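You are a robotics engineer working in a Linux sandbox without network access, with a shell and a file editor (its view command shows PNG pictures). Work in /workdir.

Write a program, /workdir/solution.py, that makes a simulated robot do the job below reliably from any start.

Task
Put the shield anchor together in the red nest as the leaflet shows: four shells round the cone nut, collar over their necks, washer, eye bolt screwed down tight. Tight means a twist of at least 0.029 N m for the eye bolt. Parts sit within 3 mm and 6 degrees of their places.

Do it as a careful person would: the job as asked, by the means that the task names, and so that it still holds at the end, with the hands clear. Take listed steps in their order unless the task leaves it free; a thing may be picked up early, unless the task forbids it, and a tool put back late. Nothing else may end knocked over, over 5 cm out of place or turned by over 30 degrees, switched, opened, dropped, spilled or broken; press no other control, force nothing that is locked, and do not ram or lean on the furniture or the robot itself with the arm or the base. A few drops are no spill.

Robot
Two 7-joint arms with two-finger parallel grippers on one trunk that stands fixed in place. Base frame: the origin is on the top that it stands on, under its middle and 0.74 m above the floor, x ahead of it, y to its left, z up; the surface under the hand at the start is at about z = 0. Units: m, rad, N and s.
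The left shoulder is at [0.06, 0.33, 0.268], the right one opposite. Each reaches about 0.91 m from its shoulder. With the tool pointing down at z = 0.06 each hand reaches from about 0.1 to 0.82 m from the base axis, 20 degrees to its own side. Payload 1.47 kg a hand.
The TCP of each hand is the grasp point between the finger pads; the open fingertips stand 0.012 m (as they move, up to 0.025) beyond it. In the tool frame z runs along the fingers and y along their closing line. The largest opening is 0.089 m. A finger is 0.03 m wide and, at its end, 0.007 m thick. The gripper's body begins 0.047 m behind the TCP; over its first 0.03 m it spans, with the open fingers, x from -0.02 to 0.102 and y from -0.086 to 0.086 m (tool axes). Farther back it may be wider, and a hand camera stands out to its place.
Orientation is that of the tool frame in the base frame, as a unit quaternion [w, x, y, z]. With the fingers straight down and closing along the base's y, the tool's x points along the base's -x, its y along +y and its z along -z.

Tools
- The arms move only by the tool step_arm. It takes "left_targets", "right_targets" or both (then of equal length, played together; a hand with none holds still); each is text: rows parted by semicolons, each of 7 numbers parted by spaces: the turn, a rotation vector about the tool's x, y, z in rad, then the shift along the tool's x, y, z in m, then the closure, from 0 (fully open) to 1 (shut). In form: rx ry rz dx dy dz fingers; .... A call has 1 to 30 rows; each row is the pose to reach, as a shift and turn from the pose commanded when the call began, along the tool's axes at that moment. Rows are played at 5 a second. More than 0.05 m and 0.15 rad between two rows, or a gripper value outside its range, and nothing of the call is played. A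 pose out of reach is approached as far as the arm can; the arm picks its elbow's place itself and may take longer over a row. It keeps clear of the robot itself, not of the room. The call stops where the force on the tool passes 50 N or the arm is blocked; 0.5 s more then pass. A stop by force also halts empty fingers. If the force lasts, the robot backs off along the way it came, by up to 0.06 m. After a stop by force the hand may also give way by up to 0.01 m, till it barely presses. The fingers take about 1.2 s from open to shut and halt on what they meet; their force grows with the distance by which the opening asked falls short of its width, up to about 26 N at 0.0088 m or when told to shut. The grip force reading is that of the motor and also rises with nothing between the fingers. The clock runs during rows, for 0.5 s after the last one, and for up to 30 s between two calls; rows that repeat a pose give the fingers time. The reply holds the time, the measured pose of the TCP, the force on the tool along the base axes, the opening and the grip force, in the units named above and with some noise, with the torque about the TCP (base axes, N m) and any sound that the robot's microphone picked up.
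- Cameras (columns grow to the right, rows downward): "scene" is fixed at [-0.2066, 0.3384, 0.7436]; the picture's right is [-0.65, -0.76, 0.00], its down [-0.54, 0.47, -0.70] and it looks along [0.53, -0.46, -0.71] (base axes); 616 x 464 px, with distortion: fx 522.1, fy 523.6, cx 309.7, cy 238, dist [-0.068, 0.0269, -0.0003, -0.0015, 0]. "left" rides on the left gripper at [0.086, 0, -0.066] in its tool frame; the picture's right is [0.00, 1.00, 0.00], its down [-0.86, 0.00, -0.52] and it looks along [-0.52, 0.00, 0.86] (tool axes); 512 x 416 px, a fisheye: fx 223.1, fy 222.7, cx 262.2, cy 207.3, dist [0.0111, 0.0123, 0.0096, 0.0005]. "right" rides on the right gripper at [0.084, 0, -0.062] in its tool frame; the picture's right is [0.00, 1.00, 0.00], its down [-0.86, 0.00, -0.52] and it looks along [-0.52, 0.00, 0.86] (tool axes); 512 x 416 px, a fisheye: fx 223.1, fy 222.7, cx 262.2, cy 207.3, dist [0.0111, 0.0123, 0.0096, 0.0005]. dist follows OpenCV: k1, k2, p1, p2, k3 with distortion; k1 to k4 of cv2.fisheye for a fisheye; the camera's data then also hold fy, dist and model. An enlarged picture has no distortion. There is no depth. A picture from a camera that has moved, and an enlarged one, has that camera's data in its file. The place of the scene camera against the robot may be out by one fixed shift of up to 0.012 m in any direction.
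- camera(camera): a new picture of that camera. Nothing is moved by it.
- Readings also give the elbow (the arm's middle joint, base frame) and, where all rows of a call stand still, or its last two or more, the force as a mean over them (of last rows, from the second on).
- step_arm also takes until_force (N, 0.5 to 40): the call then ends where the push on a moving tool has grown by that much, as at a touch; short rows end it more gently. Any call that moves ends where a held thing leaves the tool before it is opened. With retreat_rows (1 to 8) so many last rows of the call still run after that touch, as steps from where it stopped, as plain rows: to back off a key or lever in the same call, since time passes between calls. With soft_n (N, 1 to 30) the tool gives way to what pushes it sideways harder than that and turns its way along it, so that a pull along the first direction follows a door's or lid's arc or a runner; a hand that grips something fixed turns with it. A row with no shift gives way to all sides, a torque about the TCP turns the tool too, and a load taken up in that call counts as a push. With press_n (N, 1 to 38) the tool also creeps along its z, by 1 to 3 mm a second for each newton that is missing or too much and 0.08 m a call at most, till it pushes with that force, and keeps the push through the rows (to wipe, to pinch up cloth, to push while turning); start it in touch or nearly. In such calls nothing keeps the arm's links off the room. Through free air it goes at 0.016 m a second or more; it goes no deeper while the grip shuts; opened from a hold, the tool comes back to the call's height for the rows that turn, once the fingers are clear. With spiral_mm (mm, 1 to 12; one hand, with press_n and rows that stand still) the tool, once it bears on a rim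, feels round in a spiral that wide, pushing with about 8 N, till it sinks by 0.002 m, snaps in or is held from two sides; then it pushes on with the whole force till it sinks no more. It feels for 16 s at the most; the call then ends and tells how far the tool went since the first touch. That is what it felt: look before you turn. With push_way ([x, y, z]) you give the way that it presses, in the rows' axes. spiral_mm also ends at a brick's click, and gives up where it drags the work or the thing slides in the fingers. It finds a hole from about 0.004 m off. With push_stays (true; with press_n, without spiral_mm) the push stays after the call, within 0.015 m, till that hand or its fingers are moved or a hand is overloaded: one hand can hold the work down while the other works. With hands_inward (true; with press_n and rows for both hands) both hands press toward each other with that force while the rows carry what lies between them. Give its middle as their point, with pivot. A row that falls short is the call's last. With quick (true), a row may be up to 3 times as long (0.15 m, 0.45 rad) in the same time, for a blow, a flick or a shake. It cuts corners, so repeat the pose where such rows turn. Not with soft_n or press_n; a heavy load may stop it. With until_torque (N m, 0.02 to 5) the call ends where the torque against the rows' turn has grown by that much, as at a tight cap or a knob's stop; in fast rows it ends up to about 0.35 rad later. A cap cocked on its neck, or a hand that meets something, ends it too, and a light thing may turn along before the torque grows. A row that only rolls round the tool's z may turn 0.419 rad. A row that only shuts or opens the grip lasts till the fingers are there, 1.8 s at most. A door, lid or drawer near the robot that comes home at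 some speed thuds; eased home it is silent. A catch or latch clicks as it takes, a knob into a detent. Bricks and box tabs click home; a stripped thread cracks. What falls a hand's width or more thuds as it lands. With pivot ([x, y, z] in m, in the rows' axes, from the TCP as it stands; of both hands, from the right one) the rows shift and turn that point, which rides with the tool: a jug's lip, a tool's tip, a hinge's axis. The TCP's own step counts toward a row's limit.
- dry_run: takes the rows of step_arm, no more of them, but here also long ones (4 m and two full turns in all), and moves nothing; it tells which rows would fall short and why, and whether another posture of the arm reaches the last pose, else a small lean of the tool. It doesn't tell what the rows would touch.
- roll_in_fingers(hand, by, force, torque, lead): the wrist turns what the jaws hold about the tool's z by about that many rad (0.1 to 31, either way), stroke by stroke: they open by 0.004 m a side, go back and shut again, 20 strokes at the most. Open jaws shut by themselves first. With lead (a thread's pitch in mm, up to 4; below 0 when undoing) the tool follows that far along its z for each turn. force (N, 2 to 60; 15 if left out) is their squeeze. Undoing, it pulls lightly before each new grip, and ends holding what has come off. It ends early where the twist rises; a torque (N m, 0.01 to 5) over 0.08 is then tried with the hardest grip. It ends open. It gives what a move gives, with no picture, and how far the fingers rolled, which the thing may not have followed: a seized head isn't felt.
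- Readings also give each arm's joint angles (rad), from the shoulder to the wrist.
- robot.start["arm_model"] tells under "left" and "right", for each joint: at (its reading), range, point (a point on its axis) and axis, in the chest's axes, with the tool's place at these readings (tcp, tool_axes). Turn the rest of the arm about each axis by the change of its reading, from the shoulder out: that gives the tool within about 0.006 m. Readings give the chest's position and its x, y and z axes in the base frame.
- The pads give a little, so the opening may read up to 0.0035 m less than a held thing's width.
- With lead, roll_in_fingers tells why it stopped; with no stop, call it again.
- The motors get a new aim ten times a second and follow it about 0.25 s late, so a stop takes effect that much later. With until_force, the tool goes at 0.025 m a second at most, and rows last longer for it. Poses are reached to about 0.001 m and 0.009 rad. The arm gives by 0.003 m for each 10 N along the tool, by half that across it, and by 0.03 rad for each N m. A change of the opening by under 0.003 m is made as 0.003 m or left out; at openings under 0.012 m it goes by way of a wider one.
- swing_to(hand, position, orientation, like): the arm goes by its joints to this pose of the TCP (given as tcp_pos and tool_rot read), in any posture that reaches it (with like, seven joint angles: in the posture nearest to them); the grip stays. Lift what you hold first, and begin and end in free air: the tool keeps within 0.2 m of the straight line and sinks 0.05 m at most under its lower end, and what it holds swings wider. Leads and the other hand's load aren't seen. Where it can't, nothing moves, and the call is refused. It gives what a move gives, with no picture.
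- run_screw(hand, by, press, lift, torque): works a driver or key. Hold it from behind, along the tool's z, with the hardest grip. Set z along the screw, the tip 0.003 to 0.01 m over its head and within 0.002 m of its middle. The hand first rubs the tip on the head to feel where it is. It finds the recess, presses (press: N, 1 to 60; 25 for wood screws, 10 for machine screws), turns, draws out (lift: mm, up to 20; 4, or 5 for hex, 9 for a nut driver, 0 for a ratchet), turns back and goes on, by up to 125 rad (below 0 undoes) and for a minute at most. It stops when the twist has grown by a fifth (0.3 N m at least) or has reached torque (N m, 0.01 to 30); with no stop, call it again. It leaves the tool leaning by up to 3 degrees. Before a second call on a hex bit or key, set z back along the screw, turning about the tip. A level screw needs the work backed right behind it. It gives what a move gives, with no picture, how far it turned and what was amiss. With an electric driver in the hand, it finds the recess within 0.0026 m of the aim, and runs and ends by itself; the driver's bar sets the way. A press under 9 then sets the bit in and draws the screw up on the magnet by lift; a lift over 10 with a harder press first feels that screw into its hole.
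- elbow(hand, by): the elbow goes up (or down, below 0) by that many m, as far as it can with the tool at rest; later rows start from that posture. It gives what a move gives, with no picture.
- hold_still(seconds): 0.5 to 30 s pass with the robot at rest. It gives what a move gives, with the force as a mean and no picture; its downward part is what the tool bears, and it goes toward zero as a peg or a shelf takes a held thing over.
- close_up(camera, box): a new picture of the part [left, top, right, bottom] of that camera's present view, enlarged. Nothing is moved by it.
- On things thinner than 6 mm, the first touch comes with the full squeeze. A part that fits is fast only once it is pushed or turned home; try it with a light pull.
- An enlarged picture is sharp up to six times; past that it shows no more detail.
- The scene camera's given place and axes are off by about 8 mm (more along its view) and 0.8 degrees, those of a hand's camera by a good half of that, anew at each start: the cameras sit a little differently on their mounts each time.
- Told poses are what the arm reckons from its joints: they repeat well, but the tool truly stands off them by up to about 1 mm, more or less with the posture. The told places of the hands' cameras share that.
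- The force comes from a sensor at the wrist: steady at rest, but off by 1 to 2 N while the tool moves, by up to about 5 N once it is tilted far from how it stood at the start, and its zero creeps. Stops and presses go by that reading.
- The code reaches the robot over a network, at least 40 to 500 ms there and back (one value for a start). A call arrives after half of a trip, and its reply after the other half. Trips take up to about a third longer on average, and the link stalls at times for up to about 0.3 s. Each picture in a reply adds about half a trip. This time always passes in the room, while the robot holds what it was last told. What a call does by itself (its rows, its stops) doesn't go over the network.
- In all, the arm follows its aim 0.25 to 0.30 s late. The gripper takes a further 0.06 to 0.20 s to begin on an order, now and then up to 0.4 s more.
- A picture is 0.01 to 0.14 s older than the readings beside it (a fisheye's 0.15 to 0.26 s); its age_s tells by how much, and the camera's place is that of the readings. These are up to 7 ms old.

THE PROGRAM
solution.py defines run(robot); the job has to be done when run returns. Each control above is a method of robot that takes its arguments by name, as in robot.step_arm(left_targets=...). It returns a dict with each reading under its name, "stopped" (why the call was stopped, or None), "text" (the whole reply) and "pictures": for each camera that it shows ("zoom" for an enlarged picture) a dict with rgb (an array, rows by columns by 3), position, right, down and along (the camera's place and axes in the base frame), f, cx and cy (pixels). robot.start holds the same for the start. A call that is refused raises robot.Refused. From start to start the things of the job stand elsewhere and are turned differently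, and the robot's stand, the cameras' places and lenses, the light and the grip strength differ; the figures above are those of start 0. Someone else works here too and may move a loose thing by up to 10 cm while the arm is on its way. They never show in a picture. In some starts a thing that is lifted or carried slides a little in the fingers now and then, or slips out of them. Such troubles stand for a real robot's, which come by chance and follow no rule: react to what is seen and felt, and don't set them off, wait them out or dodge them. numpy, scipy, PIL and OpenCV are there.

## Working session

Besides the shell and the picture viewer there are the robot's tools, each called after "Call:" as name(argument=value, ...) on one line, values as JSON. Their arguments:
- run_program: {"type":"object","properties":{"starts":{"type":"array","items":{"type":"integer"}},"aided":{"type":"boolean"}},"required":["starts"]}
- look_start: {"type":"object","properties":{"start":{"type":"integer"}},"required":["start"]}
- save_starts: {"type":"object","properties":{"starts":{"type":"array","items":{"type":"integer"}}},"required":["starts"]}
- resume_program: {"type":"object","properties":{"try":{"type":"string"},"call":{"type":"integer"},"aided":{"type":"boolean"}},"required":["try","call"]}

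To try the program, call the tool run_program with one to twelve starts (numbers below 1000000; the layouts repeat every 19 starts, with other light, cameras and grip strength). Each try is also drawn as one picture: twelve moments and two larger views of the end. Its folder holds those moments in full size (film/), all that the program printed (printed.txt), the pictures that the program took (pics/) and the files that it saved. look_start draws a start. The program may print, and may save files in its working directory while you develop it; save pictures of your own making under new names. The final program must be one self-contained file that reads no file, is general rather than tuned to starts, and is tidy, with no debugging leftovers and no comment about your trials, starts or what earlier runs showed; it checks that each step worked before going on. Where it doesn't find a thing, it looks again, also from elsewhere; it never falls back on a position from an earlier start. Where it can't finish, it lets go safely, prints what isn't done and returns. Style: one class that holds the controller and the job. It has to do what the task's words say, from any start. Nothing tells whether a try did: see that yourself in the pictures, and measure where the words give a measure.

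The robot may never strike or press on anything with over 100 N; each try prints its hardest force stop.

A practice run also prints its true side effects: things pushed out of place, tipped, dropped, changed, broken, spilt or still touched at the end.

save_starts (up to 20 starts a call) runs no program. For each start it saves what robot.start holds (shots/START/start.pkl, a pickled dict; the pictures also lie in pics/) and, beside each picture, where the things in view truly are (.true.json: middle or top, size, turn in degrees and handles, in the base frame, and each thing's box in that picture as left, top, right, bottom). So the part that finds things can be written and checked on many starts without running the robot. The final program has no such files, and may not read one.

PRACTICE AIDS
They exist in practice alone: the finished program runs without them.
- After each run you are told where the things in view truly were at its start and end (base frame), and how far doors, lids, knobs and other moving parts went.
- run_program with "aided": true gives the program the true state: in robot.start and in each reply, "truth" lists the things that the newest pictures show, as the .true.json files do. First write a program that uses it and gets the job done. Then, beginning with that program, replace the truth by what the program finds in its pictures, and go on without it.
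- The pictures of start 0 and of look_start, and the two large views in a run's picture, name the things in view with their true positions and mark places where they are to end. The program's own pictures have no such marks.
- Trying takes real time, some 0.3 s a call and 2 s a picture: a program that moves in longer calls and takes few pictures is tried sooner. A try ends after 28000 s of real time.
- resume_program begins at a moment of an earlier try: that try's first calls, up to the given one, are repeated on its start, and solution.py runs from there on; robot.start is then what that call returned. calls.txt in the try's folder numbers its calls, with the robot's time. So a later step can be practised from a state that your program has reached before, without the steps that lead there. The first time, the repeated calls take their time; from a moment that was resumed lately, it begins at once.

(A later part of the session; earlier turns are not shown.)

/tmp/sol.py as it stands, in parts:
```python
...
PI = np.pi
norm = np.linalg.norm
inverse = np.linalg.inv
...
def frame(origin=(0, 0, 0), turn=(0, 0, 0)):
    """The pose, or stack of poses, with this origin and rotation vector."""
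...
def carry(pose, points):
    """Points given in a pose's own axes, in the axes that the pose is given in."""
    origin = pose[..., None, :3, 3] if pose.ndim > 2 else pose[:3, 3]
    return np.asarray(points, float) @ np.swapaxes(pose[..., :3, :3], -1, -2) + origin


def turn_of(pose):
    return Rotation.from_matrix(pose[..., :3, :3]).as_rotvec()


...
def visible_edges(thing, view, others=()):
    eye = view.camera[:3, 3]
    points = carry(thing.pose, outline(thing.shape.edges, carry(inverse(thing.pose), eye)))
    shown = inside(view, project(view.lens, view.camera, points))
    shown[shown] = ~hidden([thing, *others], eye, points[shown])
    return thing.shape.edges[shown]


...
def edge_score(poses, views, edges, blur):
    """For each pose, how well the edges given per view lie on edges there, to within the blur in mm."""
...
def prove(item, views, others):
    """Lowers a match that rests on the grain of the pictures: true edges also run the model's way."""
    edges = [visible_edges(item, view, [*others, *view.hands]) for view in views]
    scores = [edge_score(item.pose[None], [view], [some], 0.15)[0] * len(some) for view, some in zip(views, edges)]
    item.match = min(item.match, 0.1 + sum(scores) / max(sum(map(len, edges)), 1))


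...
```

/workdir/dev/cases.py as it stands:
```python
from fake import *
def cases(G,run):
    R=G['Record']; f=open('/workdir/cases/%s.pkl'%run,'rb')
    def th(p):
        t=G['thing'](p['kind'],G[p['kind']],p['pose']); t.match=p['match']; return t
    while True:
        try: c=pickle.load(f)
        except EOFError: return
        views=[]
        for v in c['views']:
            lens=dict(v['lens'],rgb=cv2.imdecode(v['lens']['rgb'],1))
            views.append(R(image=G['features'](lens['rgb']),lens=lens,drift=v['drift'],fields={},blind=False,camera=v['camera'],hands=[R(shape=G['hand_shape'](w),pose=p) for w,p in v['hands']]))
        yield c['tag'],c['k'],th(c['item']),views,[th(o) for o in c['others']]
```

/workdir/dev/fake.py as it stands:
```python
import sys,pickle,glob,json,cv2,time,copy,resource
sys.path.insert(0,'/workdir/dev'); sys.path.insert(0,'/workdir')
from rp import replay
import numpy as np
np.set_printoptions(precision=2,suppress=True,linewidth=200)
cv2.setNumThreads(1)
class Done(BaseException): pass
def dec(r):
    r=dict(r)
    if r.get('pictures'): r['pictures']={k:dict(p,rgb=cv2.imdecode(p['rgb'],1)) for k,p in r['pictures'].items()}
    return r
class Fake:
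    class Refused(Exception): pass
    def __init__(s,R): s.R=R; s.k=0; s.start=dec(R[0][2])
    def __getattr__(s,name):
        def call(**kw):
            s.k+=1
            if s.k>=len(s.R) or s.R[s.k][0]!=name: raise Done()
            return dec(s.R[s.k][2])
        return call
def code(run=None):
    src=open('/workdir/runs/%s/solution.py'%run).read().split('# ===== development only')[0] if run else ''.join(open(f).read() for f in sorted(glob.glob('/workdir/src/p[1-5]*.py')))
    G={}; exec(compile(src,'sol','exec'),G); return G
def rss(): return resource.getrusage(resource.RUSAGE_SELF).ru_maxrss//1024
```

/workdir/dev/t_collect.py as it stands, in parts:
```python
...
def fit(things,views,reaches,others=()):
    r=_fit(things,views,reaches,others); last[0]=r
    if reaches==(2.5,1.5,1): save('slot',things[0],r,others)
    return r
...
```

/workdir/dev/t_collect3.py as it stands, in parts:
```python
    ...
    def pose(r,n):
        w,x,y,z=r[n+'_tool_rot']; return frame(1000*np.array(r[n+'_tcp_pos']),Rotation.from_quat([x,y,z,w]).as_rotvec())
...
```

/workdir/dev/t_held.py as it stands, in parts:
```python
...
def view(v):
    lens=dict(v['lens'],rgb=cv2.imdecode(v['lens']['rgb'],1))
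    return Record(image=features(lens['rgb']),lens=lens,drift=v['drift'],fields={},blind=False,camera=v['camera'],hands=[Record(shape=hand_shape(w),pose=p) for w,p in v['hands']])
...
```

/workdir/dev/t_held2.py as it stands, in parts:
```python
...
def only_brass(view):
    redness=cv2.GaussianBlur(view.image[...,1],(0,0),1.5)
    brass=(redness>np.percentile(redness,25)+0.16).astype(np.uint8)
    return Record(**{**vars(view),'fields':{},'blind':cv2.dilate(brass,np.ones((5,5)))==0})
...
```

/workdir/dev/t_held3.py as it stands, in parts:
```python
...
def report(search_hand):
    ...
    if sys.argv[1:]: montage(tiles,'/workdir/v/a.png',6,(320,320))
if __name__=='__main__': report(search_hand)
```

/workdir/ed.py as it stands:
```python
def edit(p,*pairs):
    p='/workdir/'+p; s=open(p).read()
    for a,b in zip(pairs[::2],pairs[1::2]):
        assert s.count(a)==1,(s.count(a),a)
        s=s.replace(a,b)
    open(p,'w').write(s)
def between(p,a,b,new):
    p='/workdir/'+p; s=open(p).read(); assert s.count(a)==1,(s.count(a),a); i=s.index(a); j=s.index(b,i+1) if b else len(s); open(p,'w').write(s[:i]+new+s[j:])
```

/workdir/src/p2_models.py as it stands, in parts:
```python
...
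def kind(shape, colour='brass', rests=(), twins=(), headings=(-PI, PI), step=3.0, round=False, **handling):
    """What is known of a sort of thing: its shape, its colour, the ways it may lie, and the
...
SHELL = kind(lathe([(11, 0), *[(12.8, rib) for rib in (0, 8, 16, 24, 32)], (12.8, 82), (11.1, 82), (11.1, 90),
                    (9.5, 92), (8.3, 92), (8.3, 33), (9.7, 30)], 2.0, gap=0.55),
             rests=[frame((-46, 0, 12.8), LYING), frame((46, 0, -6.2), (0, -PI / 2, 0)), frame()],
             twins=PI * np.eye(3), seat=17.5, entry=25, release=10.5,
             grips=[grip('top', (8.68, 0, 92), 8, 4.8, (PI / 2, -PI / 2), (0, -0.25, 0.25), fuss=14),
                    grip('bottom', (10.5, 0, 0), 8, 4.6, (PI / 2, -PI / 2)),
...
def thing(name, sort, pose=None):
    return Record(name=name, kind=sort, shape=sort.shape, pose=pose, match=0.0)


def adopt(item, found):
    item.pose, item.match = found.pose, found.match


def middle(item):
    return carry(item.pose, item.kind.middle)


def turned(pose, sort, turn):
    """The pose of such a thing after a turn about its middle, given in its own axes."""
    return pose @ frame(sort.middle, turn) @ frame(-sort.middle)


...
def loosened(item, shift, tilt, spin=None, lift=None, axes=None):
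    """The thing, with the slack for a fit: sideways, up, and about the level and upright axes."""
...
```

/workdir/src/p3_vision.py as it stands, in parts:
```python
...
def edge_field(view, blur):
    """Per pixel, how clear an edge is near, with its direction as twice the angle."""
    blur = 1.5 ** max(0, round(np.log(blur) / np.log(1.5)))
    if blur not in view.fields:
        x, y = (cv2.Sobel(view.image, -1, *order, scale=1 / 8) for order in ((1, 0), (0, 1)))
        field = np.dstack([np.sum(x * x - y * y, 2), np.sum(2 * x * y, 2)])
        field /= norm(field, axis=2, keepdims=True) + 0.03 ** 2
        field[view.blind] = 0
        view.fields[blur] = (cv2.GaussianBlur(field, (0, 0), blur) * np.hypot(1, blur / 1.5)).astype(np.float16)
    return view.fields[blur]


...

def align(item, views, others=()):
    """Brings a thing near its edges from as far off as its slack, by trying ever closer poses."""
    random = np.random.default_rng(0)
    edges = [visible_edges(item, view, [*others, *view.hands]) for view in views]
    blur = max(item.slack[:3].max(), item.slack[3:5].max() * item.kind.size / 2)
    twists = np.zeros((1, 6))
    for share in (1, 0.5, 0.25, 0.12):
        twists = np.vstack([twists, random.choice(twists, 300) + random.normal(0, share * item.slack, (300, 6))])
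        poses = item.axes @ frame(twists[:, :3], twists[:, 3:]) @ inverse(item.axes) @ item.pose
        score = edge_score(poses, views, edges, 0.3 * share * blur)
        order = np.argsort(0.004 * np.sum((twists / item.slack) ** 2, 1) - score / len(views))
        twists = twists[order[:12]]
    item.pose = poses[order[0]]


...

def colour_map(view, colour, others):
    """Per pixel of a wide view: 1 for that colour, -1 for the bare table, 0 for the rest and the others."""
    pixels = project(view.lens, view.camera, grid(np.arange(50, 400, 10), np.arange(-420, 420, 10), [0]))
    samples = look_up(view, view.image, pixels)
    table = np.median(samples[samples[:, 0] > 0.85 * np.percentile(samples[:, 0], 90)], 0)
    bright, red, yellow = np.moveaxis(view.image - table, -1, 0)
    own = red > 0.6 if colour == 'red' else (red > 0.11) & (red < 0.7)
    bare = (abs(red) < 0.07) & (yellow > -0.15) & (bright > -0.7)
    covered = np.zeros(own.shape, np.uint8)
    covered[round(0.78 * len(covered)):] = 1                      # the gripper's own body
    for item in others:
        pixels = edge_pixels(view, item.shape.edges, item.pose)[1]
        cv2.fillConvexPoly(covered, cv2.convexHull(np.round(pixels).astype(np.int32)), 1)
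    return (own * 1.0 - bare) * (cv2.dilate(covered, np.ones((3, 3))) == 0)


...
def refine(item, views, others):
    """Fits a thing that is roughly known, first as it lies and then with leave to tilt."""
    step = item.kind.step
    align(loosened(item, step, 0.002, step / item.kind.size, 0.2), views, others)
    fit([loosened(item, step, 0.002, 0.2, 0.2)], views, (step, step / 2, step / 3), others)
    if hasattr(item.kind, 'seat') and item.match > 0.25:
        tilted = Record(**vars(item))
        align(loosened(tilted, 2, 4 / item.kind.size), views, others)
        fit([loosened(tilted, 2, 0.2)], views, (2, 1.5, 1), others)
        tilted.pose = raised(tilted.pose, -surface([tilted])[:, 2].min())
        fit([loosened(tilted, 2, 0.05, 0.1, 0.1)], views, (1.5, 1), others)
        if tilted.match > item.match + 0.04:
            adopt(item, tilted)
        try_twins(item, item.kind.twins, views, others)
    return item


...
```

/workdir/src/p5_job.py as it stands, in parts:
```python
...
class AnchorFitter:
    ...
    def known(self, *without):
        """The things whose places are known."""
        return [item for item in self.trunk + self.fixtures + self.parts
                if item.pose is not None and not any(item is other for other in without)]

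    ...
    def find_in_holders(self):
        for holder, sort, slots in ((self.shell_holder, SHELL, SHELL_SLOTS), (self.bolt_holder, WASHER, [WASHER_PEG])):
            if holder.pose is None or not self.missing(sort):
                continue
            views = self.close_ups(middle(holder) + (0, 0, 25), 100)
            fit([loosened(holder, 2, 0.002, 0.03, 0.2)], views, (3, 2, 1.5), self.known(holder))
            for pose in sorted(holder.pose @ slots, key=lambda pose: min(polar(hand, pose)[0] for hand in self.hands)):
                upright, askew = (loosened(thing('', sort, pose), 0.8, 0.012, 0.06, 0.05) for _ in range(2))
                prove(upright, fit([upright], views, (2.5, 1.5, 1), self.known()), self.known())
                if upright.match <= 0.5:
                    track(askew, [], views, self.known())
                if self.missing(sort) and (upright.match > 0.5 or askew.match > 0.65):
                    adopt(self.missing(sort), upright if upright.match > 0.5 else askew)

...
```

View /workdir/v/a.png

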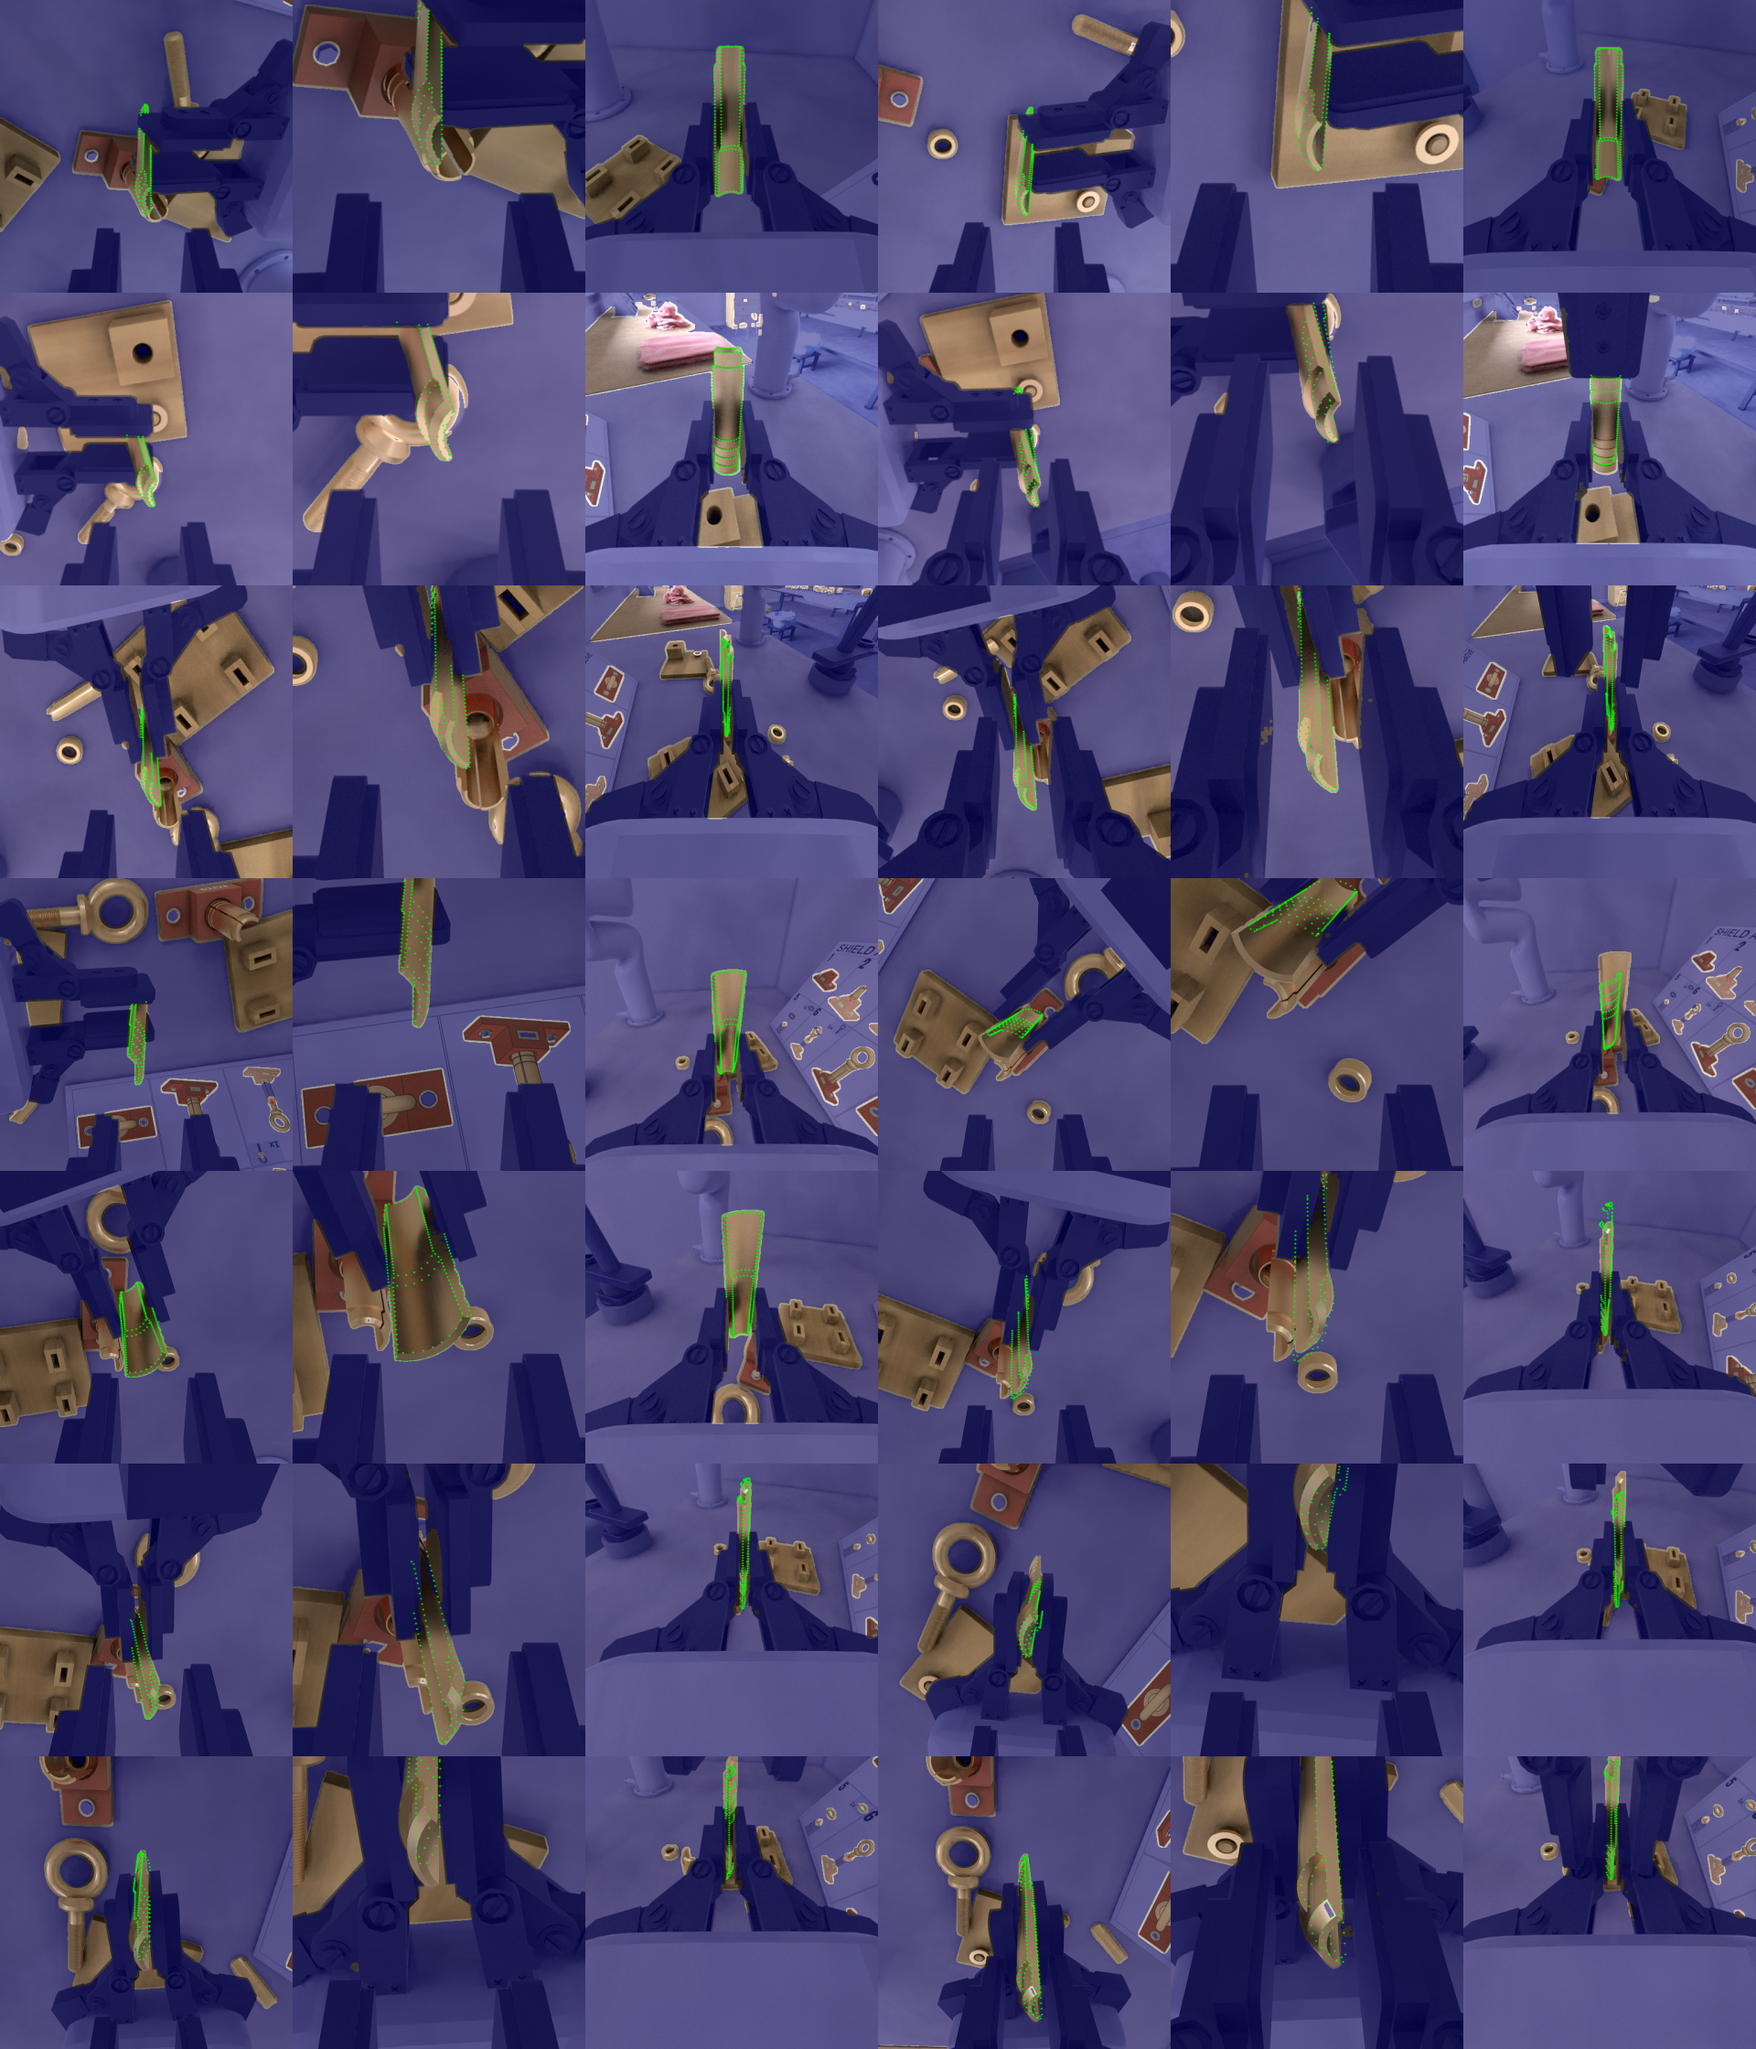

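```bash
cd /workdir/dev; cat t_collect.py; cat > t_cross.py <<'E'
from cases import *
G=code(); globals().update({k:v for k,v in G.items() if not k.startswith('__')})
def clarity(item,views,others,blur=.15):
    tot=[]
    E=[visible_edges(item,v,[*others,*v.hands]) for v in views]
    for lw in (True,False):
        e=[x[(abs(x[:,5])>.7)==lw] for x in E]; n=sum(map(len,e))
        tot+=[sum(edge_score(item.pose[None],[v],[x],blur)[0]*len(x) for v,x in zip(views,e))/max(1,n),n]
    return tot
for run in sys.argv[1:]:
  for tag,k,item,views,others in cases(G,run):
    if item.name=='SHELL' and item.match>.42:
        old=item.match; t=loosened(item,.5,.02); v=fit([t],views,(1.2,.8,.5),others); m=t.match; prove(t,v,others)
        print(run[4:],tag,k,len(views),'old %.2f new %.2f/%.2f'%(old,m,t.match),'z%+.1f h%.0f'%(item.pose[2,2],item.pose[2,3]),'long %.2f/%d cross %.2f/%d'%tuple(clarity(t,v,others)),flush=True)
E
python t_cross.py 025_start13 025_start3 025_start4 025_start9
```

```text
# replays a run with its own code and saves the cases of track / slot fit / search
from fake import *
import os
run=sys.argv[1]; os.makedirs('/tmp/w'+run,exist_ok=True); os.chdir('/tmp/w'+run); G={}; exec(open('/workdir/runs/%s/solution.py'%run).read(),G); G['snap']=lambda *a:''; rob=Fake(replay(run)); A=G['AnchorFitter']; os.makedirs('/workdir/cases',exist_ok=True)
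names={id(v):k for k,v in G.items() if k.isupper()}
def pack(t): return dict(kind=names.get(id(getattr(t,'kind',None))),pose=t.pose,match=getattr(t,'match',0))
def packv(v): return dict(lens=dict(v.lens,rgb=cv2.imencode('.png',np.ascontiguousarray(v.lens['rgb']))[1]),camera=v.camera,drift=v.drift,hands=[(round(2*h.shape.edges[0,1]),h.pose) for h in v.hands])
f=open('/workdir/cases/%s.pkl'%run,'wb')
def save(tag,item,views,others): pickle.dump(dict(tag=tag,k=rob.k,item=pack(item),views=[packv(v) for v in views],others=[pack(o) for o in others if hasattr(o,'kind')]),f); f.flush()
_fit=G['fit']; last=[None]
def fit(things,views,reaches,others=()):
    r=_fit(things,views,reaches,others); last[0]=r
    if reaches==(2.5,1.5,1): save('slot',things[0],r,others)
    return r
G['fit']=fit
_track=G['track']
def track(item,beside,views,others):
    _track(item,beside,views,others)
    if views: save('track',item,last[0],[*beside,*others])
G['track']=track
_search=G['search']
def search(sort,cells,wide,close,others):
    r=_search(sort,cells,wide,close,others)
    if r.match>.3 and close is not wide: save('search',r,close,others)
    return r
G['search']=search
_ef=G['edge_score']
def es(poses,*a): return _ef(poses,*a) if len(poses)<3000 else np.concatenate([_ef(p,*a) for p in np.array_split(poses,10)])
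try: G['main'](rob)
except Done: pass
print(run,'stopped at',rob.k,'of',len(rob.R))
start13 slot 30 2 old 0.75 new 0.74/0.74 z+1.0 h14 long 0.76/242 cross 0.64/84
start13 slot 30 2 old 0.83 new 0.84/0.84 z+1.0 h14 long 0.79/243 cross 0.65/84
start13 slot 30 2 old 0.83 new 0.87/0.87 z+1.0 h14 long 0.93/242 cross 0.65/85
start13 slot 30 2 old 0.83 new 0.82/0.82 z+1.0 h14 long 0.89/242 cross 0.56/82
start13 track 76 2 old 0.77 new 0.80/0.80 z+1.0 h14 long 0.61/195 cross 0.84/88
start13 track 84 2 old 0.71 new 0.75/0.75 z+1.0 h15 long 0.67/180 cross 0.76/86
start13 track 99 3 old 0.82 new 0.83/0.83 z+1.0 h63 long 0.83/285 cross 0.66/150
start13 track 112 3 old 0.77 new 0.77/0.77 z+1.0 h18 long 0.74/304 cross 0.70/179
start13 track 120 2 old 0.86 new 0.86/0.84 z+1.0 h14 long 0.78/193 cross 0.66/96
start13 track 128 2 old 0.86 new 0.87/0.87 z+1.0 h14 long 0.84/181 cross 0.82/87
start13 track 142 3 old 0.85 new 0.85/0.85 z+1.0 h63 long 0.93/311 cross 0.66/128
start13 track 155 3 old 0.90 new 0.89/0.89 z+1.0 h19 long 0.84/331 cross 0.74/157
start13 slot 185 2 old 0.83 new 0.83/0.83 z+1.0 h14 long 0.90/242 cross 0.51/85
start13 slot 185 2 old 0.81 new 0.81/0.81 z+1.0 h14 long 0.88/242 cross 0.54/82
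start13 track 218 2 old 0.95 new 0.94/0.94 z+1.0 h14 long 0.97/197 cross 0.77/96
start13 track 226 2 old 0.85 new 0.82/0.82 z+1.0 h14 long 0.97/183 cross 0.67/88
start13 track 241 3 old 0.82 new 0.82/0.82 z+1.0 h62 long 0.86/356 cross 0.63/112
start13 track 254 3 old 0.89 new 0.90/0.90 z+1.0 h18 long 0.86/175 cross 0.79/132
start13 track 262 2 old 0.90 new 0.92/0.92 z+1.0 h14 long 0.88/199 cross 0.74/98
start13 track 270 2 old 0.90 new 0.86/0.86 z+1.0 h14 long 0.89/183 cross 0.70/88
start13 track 284 3 old 0.92 new 0.88/0.88 z+1.0 h62 long 0.91/293 cross 0.63/135
start13 track 297 3 old 0.84 new 0.82/0.82 z+1.0 h18 long 0.89/179 cross 0.83/177
start3 slot 30 2 old 0.84 new 0.81/0.76 z+1.0 h14 long 0.75/146 cross 0.55/116
start3 slot 30 2 old 0.88 new 0.88/0.76 z+1.0 h14 long 0.79/144 cross 0.52/115
start3 slot 30 2 old 0.85 new 0.82/0.82 z+1.0 h14 long 0.83/205 cross 0.58/97
start3 slot 30 2 old 0.71 new 0.74/0.63 z+1.0 h14 long 0.60/212 cross 0.32/92
start3 track 76 2 old 0.82 new 0.83/0.81 z+1.0 h14 long 0.68/197 cross 0.76/90
start3 track 84 2 old 0.76 new 0.77/0.77 z+1.0 h14 long 0.75/180 cross 0.84/84
start3 track 99 3 old 0.85 new 0.86/0.86 z+1.0 h63 long 0.82/293 cross 0.74/132
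start3 track 112 3 old 0.88 new 0.88/0.88 z+1.0 h18 long 0.79/304 cross 0.80/173
start3 track 120 2 old 0.91 new 0.92/0.86 z+1.0 h14 long 0.79/155 cross 0.69/98
start3 track 128 2 old 0.88 new 0.87/0.87 z+1.0 h14 long 0.86/131 cross 0.67/88
start3 slot 162 2 old 0.73 new 0.73/0.73 z+1.0 h14 long 0.80/207 cross 0.58/94
start3 slot 162 2 old 0.72 new 0.73/0.64 z+1.0 h14 long 0.61/212 cross 0.33/89
start3 search 166 2 old 0.80 new 0.82/0.82 z+0.0 h13 long 0.83/372 cross 0.48/90
start3 search 169 1 old 0.51 new 0.54/0.54 z-0.0 h-6 long 0.75/92 cross 0.13/93
start3 track 176 2 old 0.94 new 0.94/0.94 z+1.0 h14 long 0.91/154 cross 0.75/98
start3 track 184 2 old 0.95 new 0.94/0.94 z+1.0 h14 long 0.98/130 cross 0.84/89
start3 track 198 3 old 0.92 new 0.91/0.91 z+1.0 h61 long 0.91/298 cross 0.59/115
start3 track 211 3 old 0.92 new 0.91/0.87 z+1.0 h18 long 0.77/297 cross 0.79/148
start3 track 219 2 old 0.84 new 0.87/0.87 z+1.0 h14 long 0.89/169 cross 0.72/94
start3 track 227 2 old 0.80 new 0.82/0.82 z+1.0 h14 long 0.93/178 cross 0.85/86
start3 track 239 3 old 0.86 new 0.83/0.83 z+1.0 h61 long 0.86/248 cross 0.59/146
start3 track 252 3 old 0.77 new 0.84/0.84 z+1.0 h18 long 0.76/201 cross 0.82/163
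start3 track 260 2 old 0.82 new 0.83/0.81 z-0.0 h13 long 0.71/246 cross 0.64/61
start3 track 269 2 old 0.92 new 0.92/0.92 z+0.0 h14 long 0.90/260 cross 0.56/61
start3 slot 301 2 old 0.49 new 0.56/0.32 z+1.0 h14 long 0.17/214 cross 0.35/88
start3 search 305 2 old 0.85 new 0.81/0.81 z+0.0 h13 long 0.95/326 cross 0.39/99
start3 search 308 1 old 0.67 new 0.67/0.64 z+0.1 h-4 long 0.78/92 cross 0.26/92
start3 track 315 2 old 0.83 new 0.83/0.83 z-0.0 h13 long 0.80/246 cross 0.65/61
start3 track 324 2 old 0.87 new 0.88/0.88 z+0.0 h13 long 0.87/259 cross 0.58/61
start3 slot 353 2 old 0.52 new 0.53/0.35 z+1.0 h13 long 0.22/210 cross 0.31/93
start3 track 367 2 old 0.42 new 0.36/0.36 z+1.0 h13 long 0.56/232 cross 0.04/124
start3 track 371 2 old 0.43 new 0.38/0.38 z+1.0 h13 long 0.58/224 cross 0.04/117
start3 track 379 2 old 0.48 new 0.44/0.44 z+1.0 h13 long 0.63/198 cross 0.06/102
start3 slot 408 2 old 0.51 new 0.52/0.35 z+1.0 h14 long 0.20/211 cross 0.34/92
start3 slot 445 2 old 0.48 new 0.50/0.34 z+1.0 h14 long 0.20/209 cross 0.35/93
start3 search 449 2 old 0.85 new 0.84/0.84 z+0.0 h13 long 0.97/326 cross 0.54/94
start3 search 452 1 old 0.63 new 0.61/0.61 z-0.1 h20 long 0.58/186 cross 0.42/43
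start3 track 459 2 old 0.85 new 0.85/0.85 z-0.0 h13 long 0.82/246 cross 0.67/61
start3 track 468 2 old 0.83 new 0.86/0.86 z+0.0 h13 long 0.85/257 cross 0.59/61
start3 slot 500 2 old 0.52 new 0.52/0.31 z+1.0 h14 long 0.14/214 cross 0.38/88
start3 slot 537 2 old 0.49 new 0.51/0.29 z+1.0 h14 long 0.15/211 cross 0.33/90
start3 search 541 2 old 0.66 new 0.56/0.50 z-0.0 h-5 long 0.86/184 cross -0.08/180
start3 search 544 1 old 0.62 new 0.66/0.63 z-0.0 h-1 long 0.85/92 cross 0.12/83
start3 track 551 2 old 0.59 new 0.52/0.51 z-0.0 h-4 long 0.81/124 cross 0.03/136
start3 track 558 2 old 0.63 new 0.54/0.51 z-0.0 h-4 long 0.91/128 cross -0.07/136
start3 slot 588 2 old 0.52 new 0.54/0.37 z+1.0 h14 long 0.23/210 cross 0.36/92
start4 slot 30 2 old 0.82 new 0.81/0.76 z+1.0 h14 long 0.66/176 cross 0.70/109
start4 slot 30 2 old 0.86 new 0.86/0.73 z+1.0 h14 long 0.65/182 cross 0.60/106
start4 slot 30 2 old 0.85 new 0.87/0.74 z+1.0 h14 long 0.61/242 cross 0.70/83
start4 slot 30 2 old 0.84 new 0.82/0.82 z+1.0 h14 long 0.75/208 cross 0.68/82
start4 slot 99 2 old 0.80 new 0.79/0.77 z+1.0 h14 long 0.65/176 cross 0.70/109
start4 slot 99 2 old 0.83 new 0.82/0.71 z+1.0 h14 long 0.60/190 cross 0.62/106
start4 slot 99 2 old 0.84 new 0.84/0.73 z+1.0 h14 long 0.60/242 cross 0.67/83
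start4 slot 99 2 old 0.85 new 0.87/0.81 z+1.0 h14 long 0.75/208 cross 0.66/82
start4 slot 155 2 old 0.82 new 0.83/0.80 z+1.0 h14 long 0.69/177 cross 0.70/109
start4 slot 155 2 old 0.85 new 0.85/0.76 z+1.0 h14 long 0.67/184 cross 0.62/106
start4 slot 155 2 old 0.82 new 0.81/0.73 z+1.0 h14 long 0.61/242 cross 0.66/83
start4 slot 155 2 old 0.81 new 0.83/0.81 z+1.0 h14 long 0.74/208 cross 0.64/82
start4 track 231 2 old 0.70 new 0.74/0.74 z+1.0 h14 long 0.56/199 cross 0.82/98
start4 track 239 2 old 0.87 new 0.88/0.88 z+1.0 h14 long 0.70/140 cross 0.92/88
start4 track 254 3 old 0.81 new 0.82/0.82 z+1.0 h61 long 0.87/287 cross 0.65/133
start4 track 267 3 old 0.70 new 0.72/0.72 z+1.0 h19 long 0.70/293 cross 0.68/181
start4 track 275 2 old 0.90 new 0.88/0.87 z+1.0 h14 long 0.79/199 cross 0.72/99
start4 track 283 2 old 0.84 new 0.86/0.86 z+1.0 h14 long 0.81/141 cross 0.93/88
start4 track 297 3 old 0.64 new 0.65/0.65 z+1.0 h56 long 0.64/349 cross 0.51/121
start4 track 310 3 old 0.94 new 0.93/0.93 z+1.0 h19 long 0.88/327 cross 0.79/130
start4 track 322 3 old 0.82 new 0.82/0.82 z+1.0 h18 long 0.86/269 cross 0.84/96
start4 track 329 2 old 0.76 new 0.77/0.77 z+1.0 h19 long 0.78/198 cross 0.63/103
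start4 track 337 2 old 0.94 new 0.92/0.91 z+1.0 h19 long 0.85/190 cross 0.79/86
start4 track 351 3 old 0.94 new 0.96/0.96 z+1.0 h63 long 0.95/311 cross 0.65/114
start4 track 361 3 old 0.90 new 0.87/0.83 z+1.0 h19 long 0.77/345 cross 0.70/158
start4 track 368 2 old 0.81 new 0.80/0.80 z+1.0 h14 long 0.85/200 cross 0.50/94
start4 track 376 2 old 0.99 new 0.99/0.98 z+1.0 h14 long 0.88/128 cross 0.87/88
start4 slot 408 2 old 0.79 new 0.79/0.79 z+1.0 h14 long 0.71/208 cross 0.65/82
start4 search 412 2 old 0.55 new 0.50/0.41 z-0.0 h-4 long 0.49/230 cross 0.03/175
start4 search 416 2 old 0.80 new 0.80/0.80 z-0.0 h13 long 1.02/372 cross 0.48/92
start4 track 423 2 old 0.93 new 0.94/0.94 z+1.0 h14 long 0.93/156 cross 0.72/98
start4 track 431 2 old 0.78 new 0.77/0.77 z+1.0 h14 long 0.91/171 cross 0.77/88
start4 track 445 3 old 0.83 new 0.84/0.84 z+1.0 h61 long 0.84/281 cross 0.64/144
start4 track 458 3 old 0.86 new 0.89/0.89 z+1.0 h18 long 0.80/177 cross 0.78/173
start4 search 484 2 old 0.56 new 0.51/0.38 z-0.0 h-4 long 0.50/230 cross -0.02/175
start4 search 488 2 old 0.78 new 0.79/0.79 z-0.0 h13 long 1.02/372 cross 0.49/92
start4 search 514 2 old 0.43 new 0.42/0.42 z-0.0 h14 long 0.47/332 cross -0.00/92
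start4 search 518 2 old 0.78 new 0.80/0.80 z-0.0 h13 long 1.02/372 cross 0.47/92
start4 search 544 2 old 0.53 new 0.51/0.36 z-0.0 h-5 long 0.46/230 cross -0.02/175
start4 search 548 2 old 0.79 new 0.79/0.79 z-0.0 h13 long 1.03/372 cross 0.49/92
start4 search 574 2 old 0.55 new 0.52/0.37 z-0.0 h-5 long 0.47/230 cross 0.00/177
start4 search 578 2 old 0.78 new 0.79/0.79 z-0.0 h13 long 1.02/372 cross 0.49/92
start4 search 608 2 old 0.78 new 0.79/0.79 z-0.0 h13 long 1.02/372 cross 0.49/92
start4 search 634 2 old 0.56 new 0.53/0.35 z-0.0 h-3 long 0.46/230 cross -0.02/174
start4 search 638 2 old 0.79 new 0.79/0.79 z-0.0 h13 long 1.02/372 cross 0.47/92
start4 search 664 2 old 0.51 new 0.52/0.35 z-0.0 h-6 long 0.47/230 cross -0.04/173
start4 search 668 2 old 0.79 new 0.79/0.79 z-0.0 h13 long 1.02/372 cross 0.49/92
start9 slot 30 2 old 0.79 new 0.82/0.82 z+1.0 h14 long 0.77/207 cross 0.66/92
start9 slot 30 2 old 0.72 new 0.73/0.59 z+1.0 h14 long 0.44/242 cross 0.64/86
start9 slot 30 2 old 0.85 new 0.86/0.86 z+1.0 h14 long 0.83/242 cross 0.69/78
start9 slot 30 2 old 0.87 new 0.87/0.83 z+1.0 h14 long 0.74/242 cross 0.70/77
start9 track 77 2 old 0.85 new 0.85/0.85 z+1.0 h14 long 0.74/203 cross 0.82/93
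start9 track 85 2 old 0.72 new 0.71/0.71 z+1.0 h14 long 0.80/184 cross 0.62/81
start9 track 100 3 old 0.83 new 0.87/0.87 z+1.0 h63 long 0.87/288 cross 0.78/133
start9 track 111 3 old 0.88 new 0.84/0.84 z+1.0 h18 long 0.83/289 cross 0.76/182
start9 track 119 2 old 0.72 new 0.73/0.73 z+1.0 h14 long 0.78/189 cross 0.39/90
start9 track 127 2 old 0.66 new 0.68/0.68 z+1.0 h14 long 0.83/184 cross 0.41/86
start9 track 140 3 old 0.87 new 0.87/0.87 z+1.0 h62 long 0.93/304 cross 0.59/125
start9 track 153 3 old 0.88 new 0.84/0.84 z+1.0 h19 long 0.81/329 cross 0.71/152
start9 track 160 2 old 0.79 new 0.77/0.77 z+1.0 h14 long 0.88/198 cross 0.61/100
start9 track 168 2 old 0.81 new 0.81/0.81 z+1.0 h14 long 0.92/184 cross 0.56/82
start9 track 182 3 old 0.86 new 0.87/0.87 z+1.0 h63 long 0.91/347 cross 0.66/103
start9 track 195 3 old 0.75 new 0.75/0.75 z+1.0 h18 long 0.89/185 cross 0.79/156
start9 track 202 2 old 0.91 new 0.90/0.89 z+1.0 h14 long 0.86/193 cross 0.63/92
start9 track 210 2 old 0.92 new 0.92/0.92 z+1.0 h14 long 0.85/182 cross 0.77/86
start9 track 225 3 old 0.88 new 0.86/0.86 z+1.0 h63 long 0.88/270 cross 0.71/146
start9 track 238 3 old 0.82 new 0.83/0.83 z+1.0 h18 long 0.78/185 cross 0.81/178
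```

```bash
cd /workdir; python - <<'E'
from ed import *
P='src/p3_vision.py'
edit(P,'''        view.fields[blur] = (cv2.GaussianBlur(field, (0, 0), blur) * np.hypot(1, blur / 1.5)).astype(np.float16)
''','''        field = cv2.GaussianBlur(field, (0, 0), blur) * np.hypot(1, blur / 1.5)
        view.fields[blur] = (field / np.maximum(norm(field, axis=2, keepdims=True), 1)).astype(np.float16)
''')
between(P,'def align(item','def colour_map','''def lengthwise(edges):
    return abs(edges[:, 5]) > 0.7


def telling(sort, edges):
    """The edges to go by. A shell's long sides say little of where it ends, so its cross edges get an equal say."""
    groups = edges[lengthwise(edges)], edges[~lengthwise(edges)]
    if sort is SHELL and all(map(len, groups)):
        return np.vstack([group[np.arange(40) * len(group) // 40] for group in groups])
    return edges


def align(item, views, others=(), count=300):
    """Brings a thing near its edges from as far off as its slack, by trying ever closer poses."""
    random = np.random.default_rng(0)
    edges = [telling(item.kind, visible_edges(item, view, [*others, *view.hands])) for view in views]
    blur = max(item.slack[:3].max(), item.slack[3:5].max() * item.kind.size / 2) * (300 / count) ** (1 / 4)
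    twists = np.zeros((1, 6))
    for share in (1, 0.5, 0.25, 0.12):
        twists = np.vstack([twists, random.choice(twists, count) + random.normal(0, share * item.slack, (count, 6))])
        poses = item.axes @ frame(twists[:, :3], twists[:, 3:]) @ inverse(item.axes) @ item.pose
        score = edge_score(poses, views, edges, 0.3 * share * blur)
        order = np.argsort(0.004 * np.sum((twists / item.slack) ** 2, 1) - score / len(views))
        twists = twists[order[:count // 25]]
    item.pose = poses[order[0]]


def prove(item, views, reaches, others, beside=()):
    """Fits a thing and those beside it, and lowers a match that rests on the grain of the pictures, since true
    edges also run the model's way, or on a shell's long sides alone."""
    views = fit([item, *beside], views, reaches, others)
    edges = [visible_edges(item, view, [*beside, *others, *view.hands]) for view in views]

    def clarity(edges):
        scores = [edge_score(item.pose[None], [view], [some], 0.15)[0] * len(some) for view, some in zip(views, edges)]
        return sum(scores) / max(sum(map(len, edges)), 1)

    item.match = min(item.match, 0.1 + clarity(edges))
    if item.kind is SHELL:
        item.match = min(item.match, 0.28 + clarity([some[~lengthwise(some)] for some in edges]))


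def try_twins(item, turns, views, others):
    """Turns a thing about its middle, if it fits better so."""
    for pose in [turned(item.pose, item.kind, turn) for turn in turns]:
        twin = loosened(thing('', item.kind, pose), 1.5, 0.1)
        align(twin, views, others)
        prove(twin, views, (2, 1.5, 1, 0.8), others)
        if twin.match > item.match + 0.03:
            adopt(item, twin)


def track(item, beside, views, others):
    """Fits a thing and those beside it; if it does not match, looks for it three times as far round."""
    start, slack, outcomes = item.pose, item.slack, []
    item.match = 0
    for widening in (1, 3) if views else ():
        item.pose, item.slack = start, widening * slack
        align(item, views, [*beside, *others], 300 * widening)
        prove(item, views, (2, 1.2, 0.8, 0.5), others, beside)
        outcomes.append((item.match, item.pose))
        item.match, item.pose = max(outcomes, key=lambda outcome: outcome[0])
        if item.match > 0.55:
            break


''')
edit(P,'''        if tilted.match > item.match + 0.04:
            adopt(item, tilted)
''','''        if tilted.match > item.match + 0.04:
            adopt(item, tilted)
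        if item.kind is SHELL:
            prove(loosened(item, 0.5, 0.01), views, (1.5, 1), others)
''')
edit('src/p5_job.py','prove(upright, fit([upright], views, (2.5, 1.5, 1), self.known()), self.known())','prove(upright, views, (2.5, 1.5, 1), self.known())')
E
cat > dev/t_held8.py <<'E'
from t_held3 import *
import os
N=int(os.environ.get('N',4000))
def search_hand(sort,pose,hold,width,views):
    views=[only_brass(v) for v in views]
    if width<10: hold=turned(hold,sort,(0,0,PI/2))
    out=[]
    for turn in [(0,0,0),*sort.twins]:
        t=thing('',sort,pose@turned(hold,sort,turn)); h=inverse(pose)@t.pose; mid=carry(h,sort.middle); t.pose=pose@frame((0,-mid[1],20-mid[2]))@h
        t.axes=frame(middle(t),turn_of(pose)); t.slack=np.array([9,.7,5,.2,.2,.005]); align(t,views,(),N)
        t.axes=frame(middle(t),turn_of(pose)); t.slack=np.array([1.5,.7,1.5,.1,.03,.005]); track(t,[],views,[]); t.v=views; t.m=t.match; t.c=(t.match,0); out.append(t)
    return sorted(out,key=lambda t:-sum(t.c))[:2]
if __name__=='__main__': report(search_hand)
E
cd dev; python t_held8.py | cut -c1-150
```

```text
0 6_start0 294 | mid[ 0.  1. 23.] pitch  20 roll  -2 m0.58/0.58 c0.58 0.00 | mid[ 0.  1. 23.] pitch -18 roll -10 m0.54/0.54 c0.54 0.00  12.2s [0. 0. 0
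1 6_start0 294 | mid[ 0.  2. 23.] pitch  20 roll -10 m0.65/0.65 c0.65 0.00 | mid[-5.  1. 21.] pitch -19 roll   2 m0.53/0.53 c0.53 0.00  13.7s [0. 0. 0
2 6_start3 363 | mid[ 2.  0. 24.] pitch  19 roll   0 m0.66/0.66 c0.66 0.00 | mid[-2. -0. 27.] pitch -19 roll  13 m0.51/0.51 c0.51 0.00  12.6s [0. 0. 0
3 6_start3 363 | mid[ 1.  0. 24.] pitch  19 roll   1 m0.79/0.79 c0.79 0.00 | mid[ 4.  0. 25.] pitch -17 roll   1 m0.51/0.51 c0.51 0.00  12.7s [0. 0. 0
4 6_start7 415 | mid[ 8. -1. 15.] pitch   8 roll-178 m0.82/0.82 c0.82 0.00 | mid[ 2. -1. 17.] pitch   8 roll  10 m0.50/0.50 c0.50 0.00  13.2s [0. 0. 0
5 6_start7 415 | mid[ 8. -1. 15.] pitch   8 roll-178 m0.85/0.85 c0.85 0.00 | mid[ 2. -1. 17.] pitch   8 roll  10 m0.52/0.52 c0.52 0.00  13.6s [0. 0. 0
6 7_start5 241 | mid[ 1. -1. 24.] pitch  -0 roll  82 m0.67/0.67 c0.67 0.00 | mid[-2. -1. 19.] pitch  13 roll -77 m0.51/0.51 c0.51 0.00  12.5s [0. 0. 0
7 7_start5 241 | mid[ 8. -1. 21.] pitch  -1 roll  76 m0.55/0.55 c0.55 0.00 | mid[-9.  1. 35.] pitch  -0 roll  68 m0.54/0.54 c0.54 0.00  14.0s [0. 0. 0
8 7_start5 501 | mid[19. -0. 15.] pitch  11 roll -11 m0.73/0.73 c0.73 0.00 | mid[19. -1. 15.] pitch  -9 roll -16 m0.55/0.55 c0.55 0.00  10.6s [0. 0. 0
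9 7_start5 501 | mid[ 1. -1. 26.] pitch   8 roll  -8 m0.52/0.52 c0.52 0.00 | mid[ 4. -1. 28.] pitch -10 roll -12 m0.43/0.43 c0.43 0.00  12.5s [0. 0. 0
10 7_start5 501 | mid[20. -1. 15.] pitch  -7 roll  -2 m0.47/0.47 c0.47 0.00 | mid[20. -1. 14.] pitch  12 roll  -6 m0.44/0.44 c0.44 0.00  12.6s [0. 0. 
11 7_start5 501 | mid[20. -2. 15.] pitch  11 roll -10 m0.73/0.73 c0.73 0.00 | mid[20. -1. 16.] pitch  -7 roll   0 m0.45/0.45 c0.45 0.00  12.3s [0. 0. 
12 7_start5 501 | mid[17. -1. 18.] pitch  11 roll -10 m0.61/0.61 c0.61 0.00 | mid[14. -0. 20.] pitch  -7 roll -20 m0.51/0.51 c0.51 0.00  11.9s [0. 0. 
13 7_start5 501 | mid[19. -1. 17.] pitch  11 roll -12 m0.56/0.56 c0.56 0.00 | mid[12.  0. 23.] pitch  -6 roll -21 m0.54/0.54 c0.54 0.00  9.7s [0. 0. 0
14 7_start5 501 | mid[17.  0. 17.] pitch   8 roll -20 m0.50/0.50 c0.50 0.00 | mid[19.  0. 16.] pitch  -9 roll -21 m0.45/0.45 c0.45 0.00  14.7s [0. 0. 
15 7_start5 705 | mid[13. -0. 12.] pitch   3 roll -85 m0.54/0.54 c0.54 0.00 | mid[ 4. -0. 16.] pitch   2 roll  99 m0.43/0.43 c0.43 0.00  27.6s [0. 0. 
16 7_start5 705 | mid[ 9. -0. 16.] pitch   2 roll -86 m0.66/0.66 c0.66 0.00 | mid[-2.  0. 14.] pitch   6 roll -79 m0.50/0.50 c0.50 0.00  29.5s [0. 0. 
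17 7_start5 705 | mid[ 4.  0. 14.] pitch   4 roll -83 m0.56/0.56 c0.56 0.00 | mid[ 7. -1. 21.] pitch  -2 roll -86 m0.56/0.56 c0.56 0.00  21.3s [0. 0. 
18 7_start5 705 | mid[ 7. -0. 20.] pitch   0 roll -87 m0.57/0.57 c0.57 0.00 | mid[ 3.  0. 19.] pitch   1 roll -86 m0.52/0.52 c0.52 0.00  23.6s [0. 0. 
19 7_start5 705 | mid[ 7. -1. 20.] pitch   1 roll -87 m0.62/0.62 c0.62 0.00 | mid[-2.  1. 14.] pitch   4 roll -81 m0.57/0.57 c0.57 0.00  19.6s [0. 0. 
20 7_start5 705 | mid[ 7. -1. 20.] pitch   0 roll -86 m0.68/0.68 c0.68 0.00 | mid[ 2. -0. 18.] pitch  -1 roll -84 m0.54/0.54 c0.54 0.00  16.0s [0. 0. 
21 7_start5 705 | mid[ 5. -0. 19.] pitch  -0 roll -91 m0.72/0.72 c0.72 0.00 | mid[ 5. -1. 21.] pitch -14 roll  94 m0.57/0.57 c0.57 0.00  16.5s [0. 0. 
```

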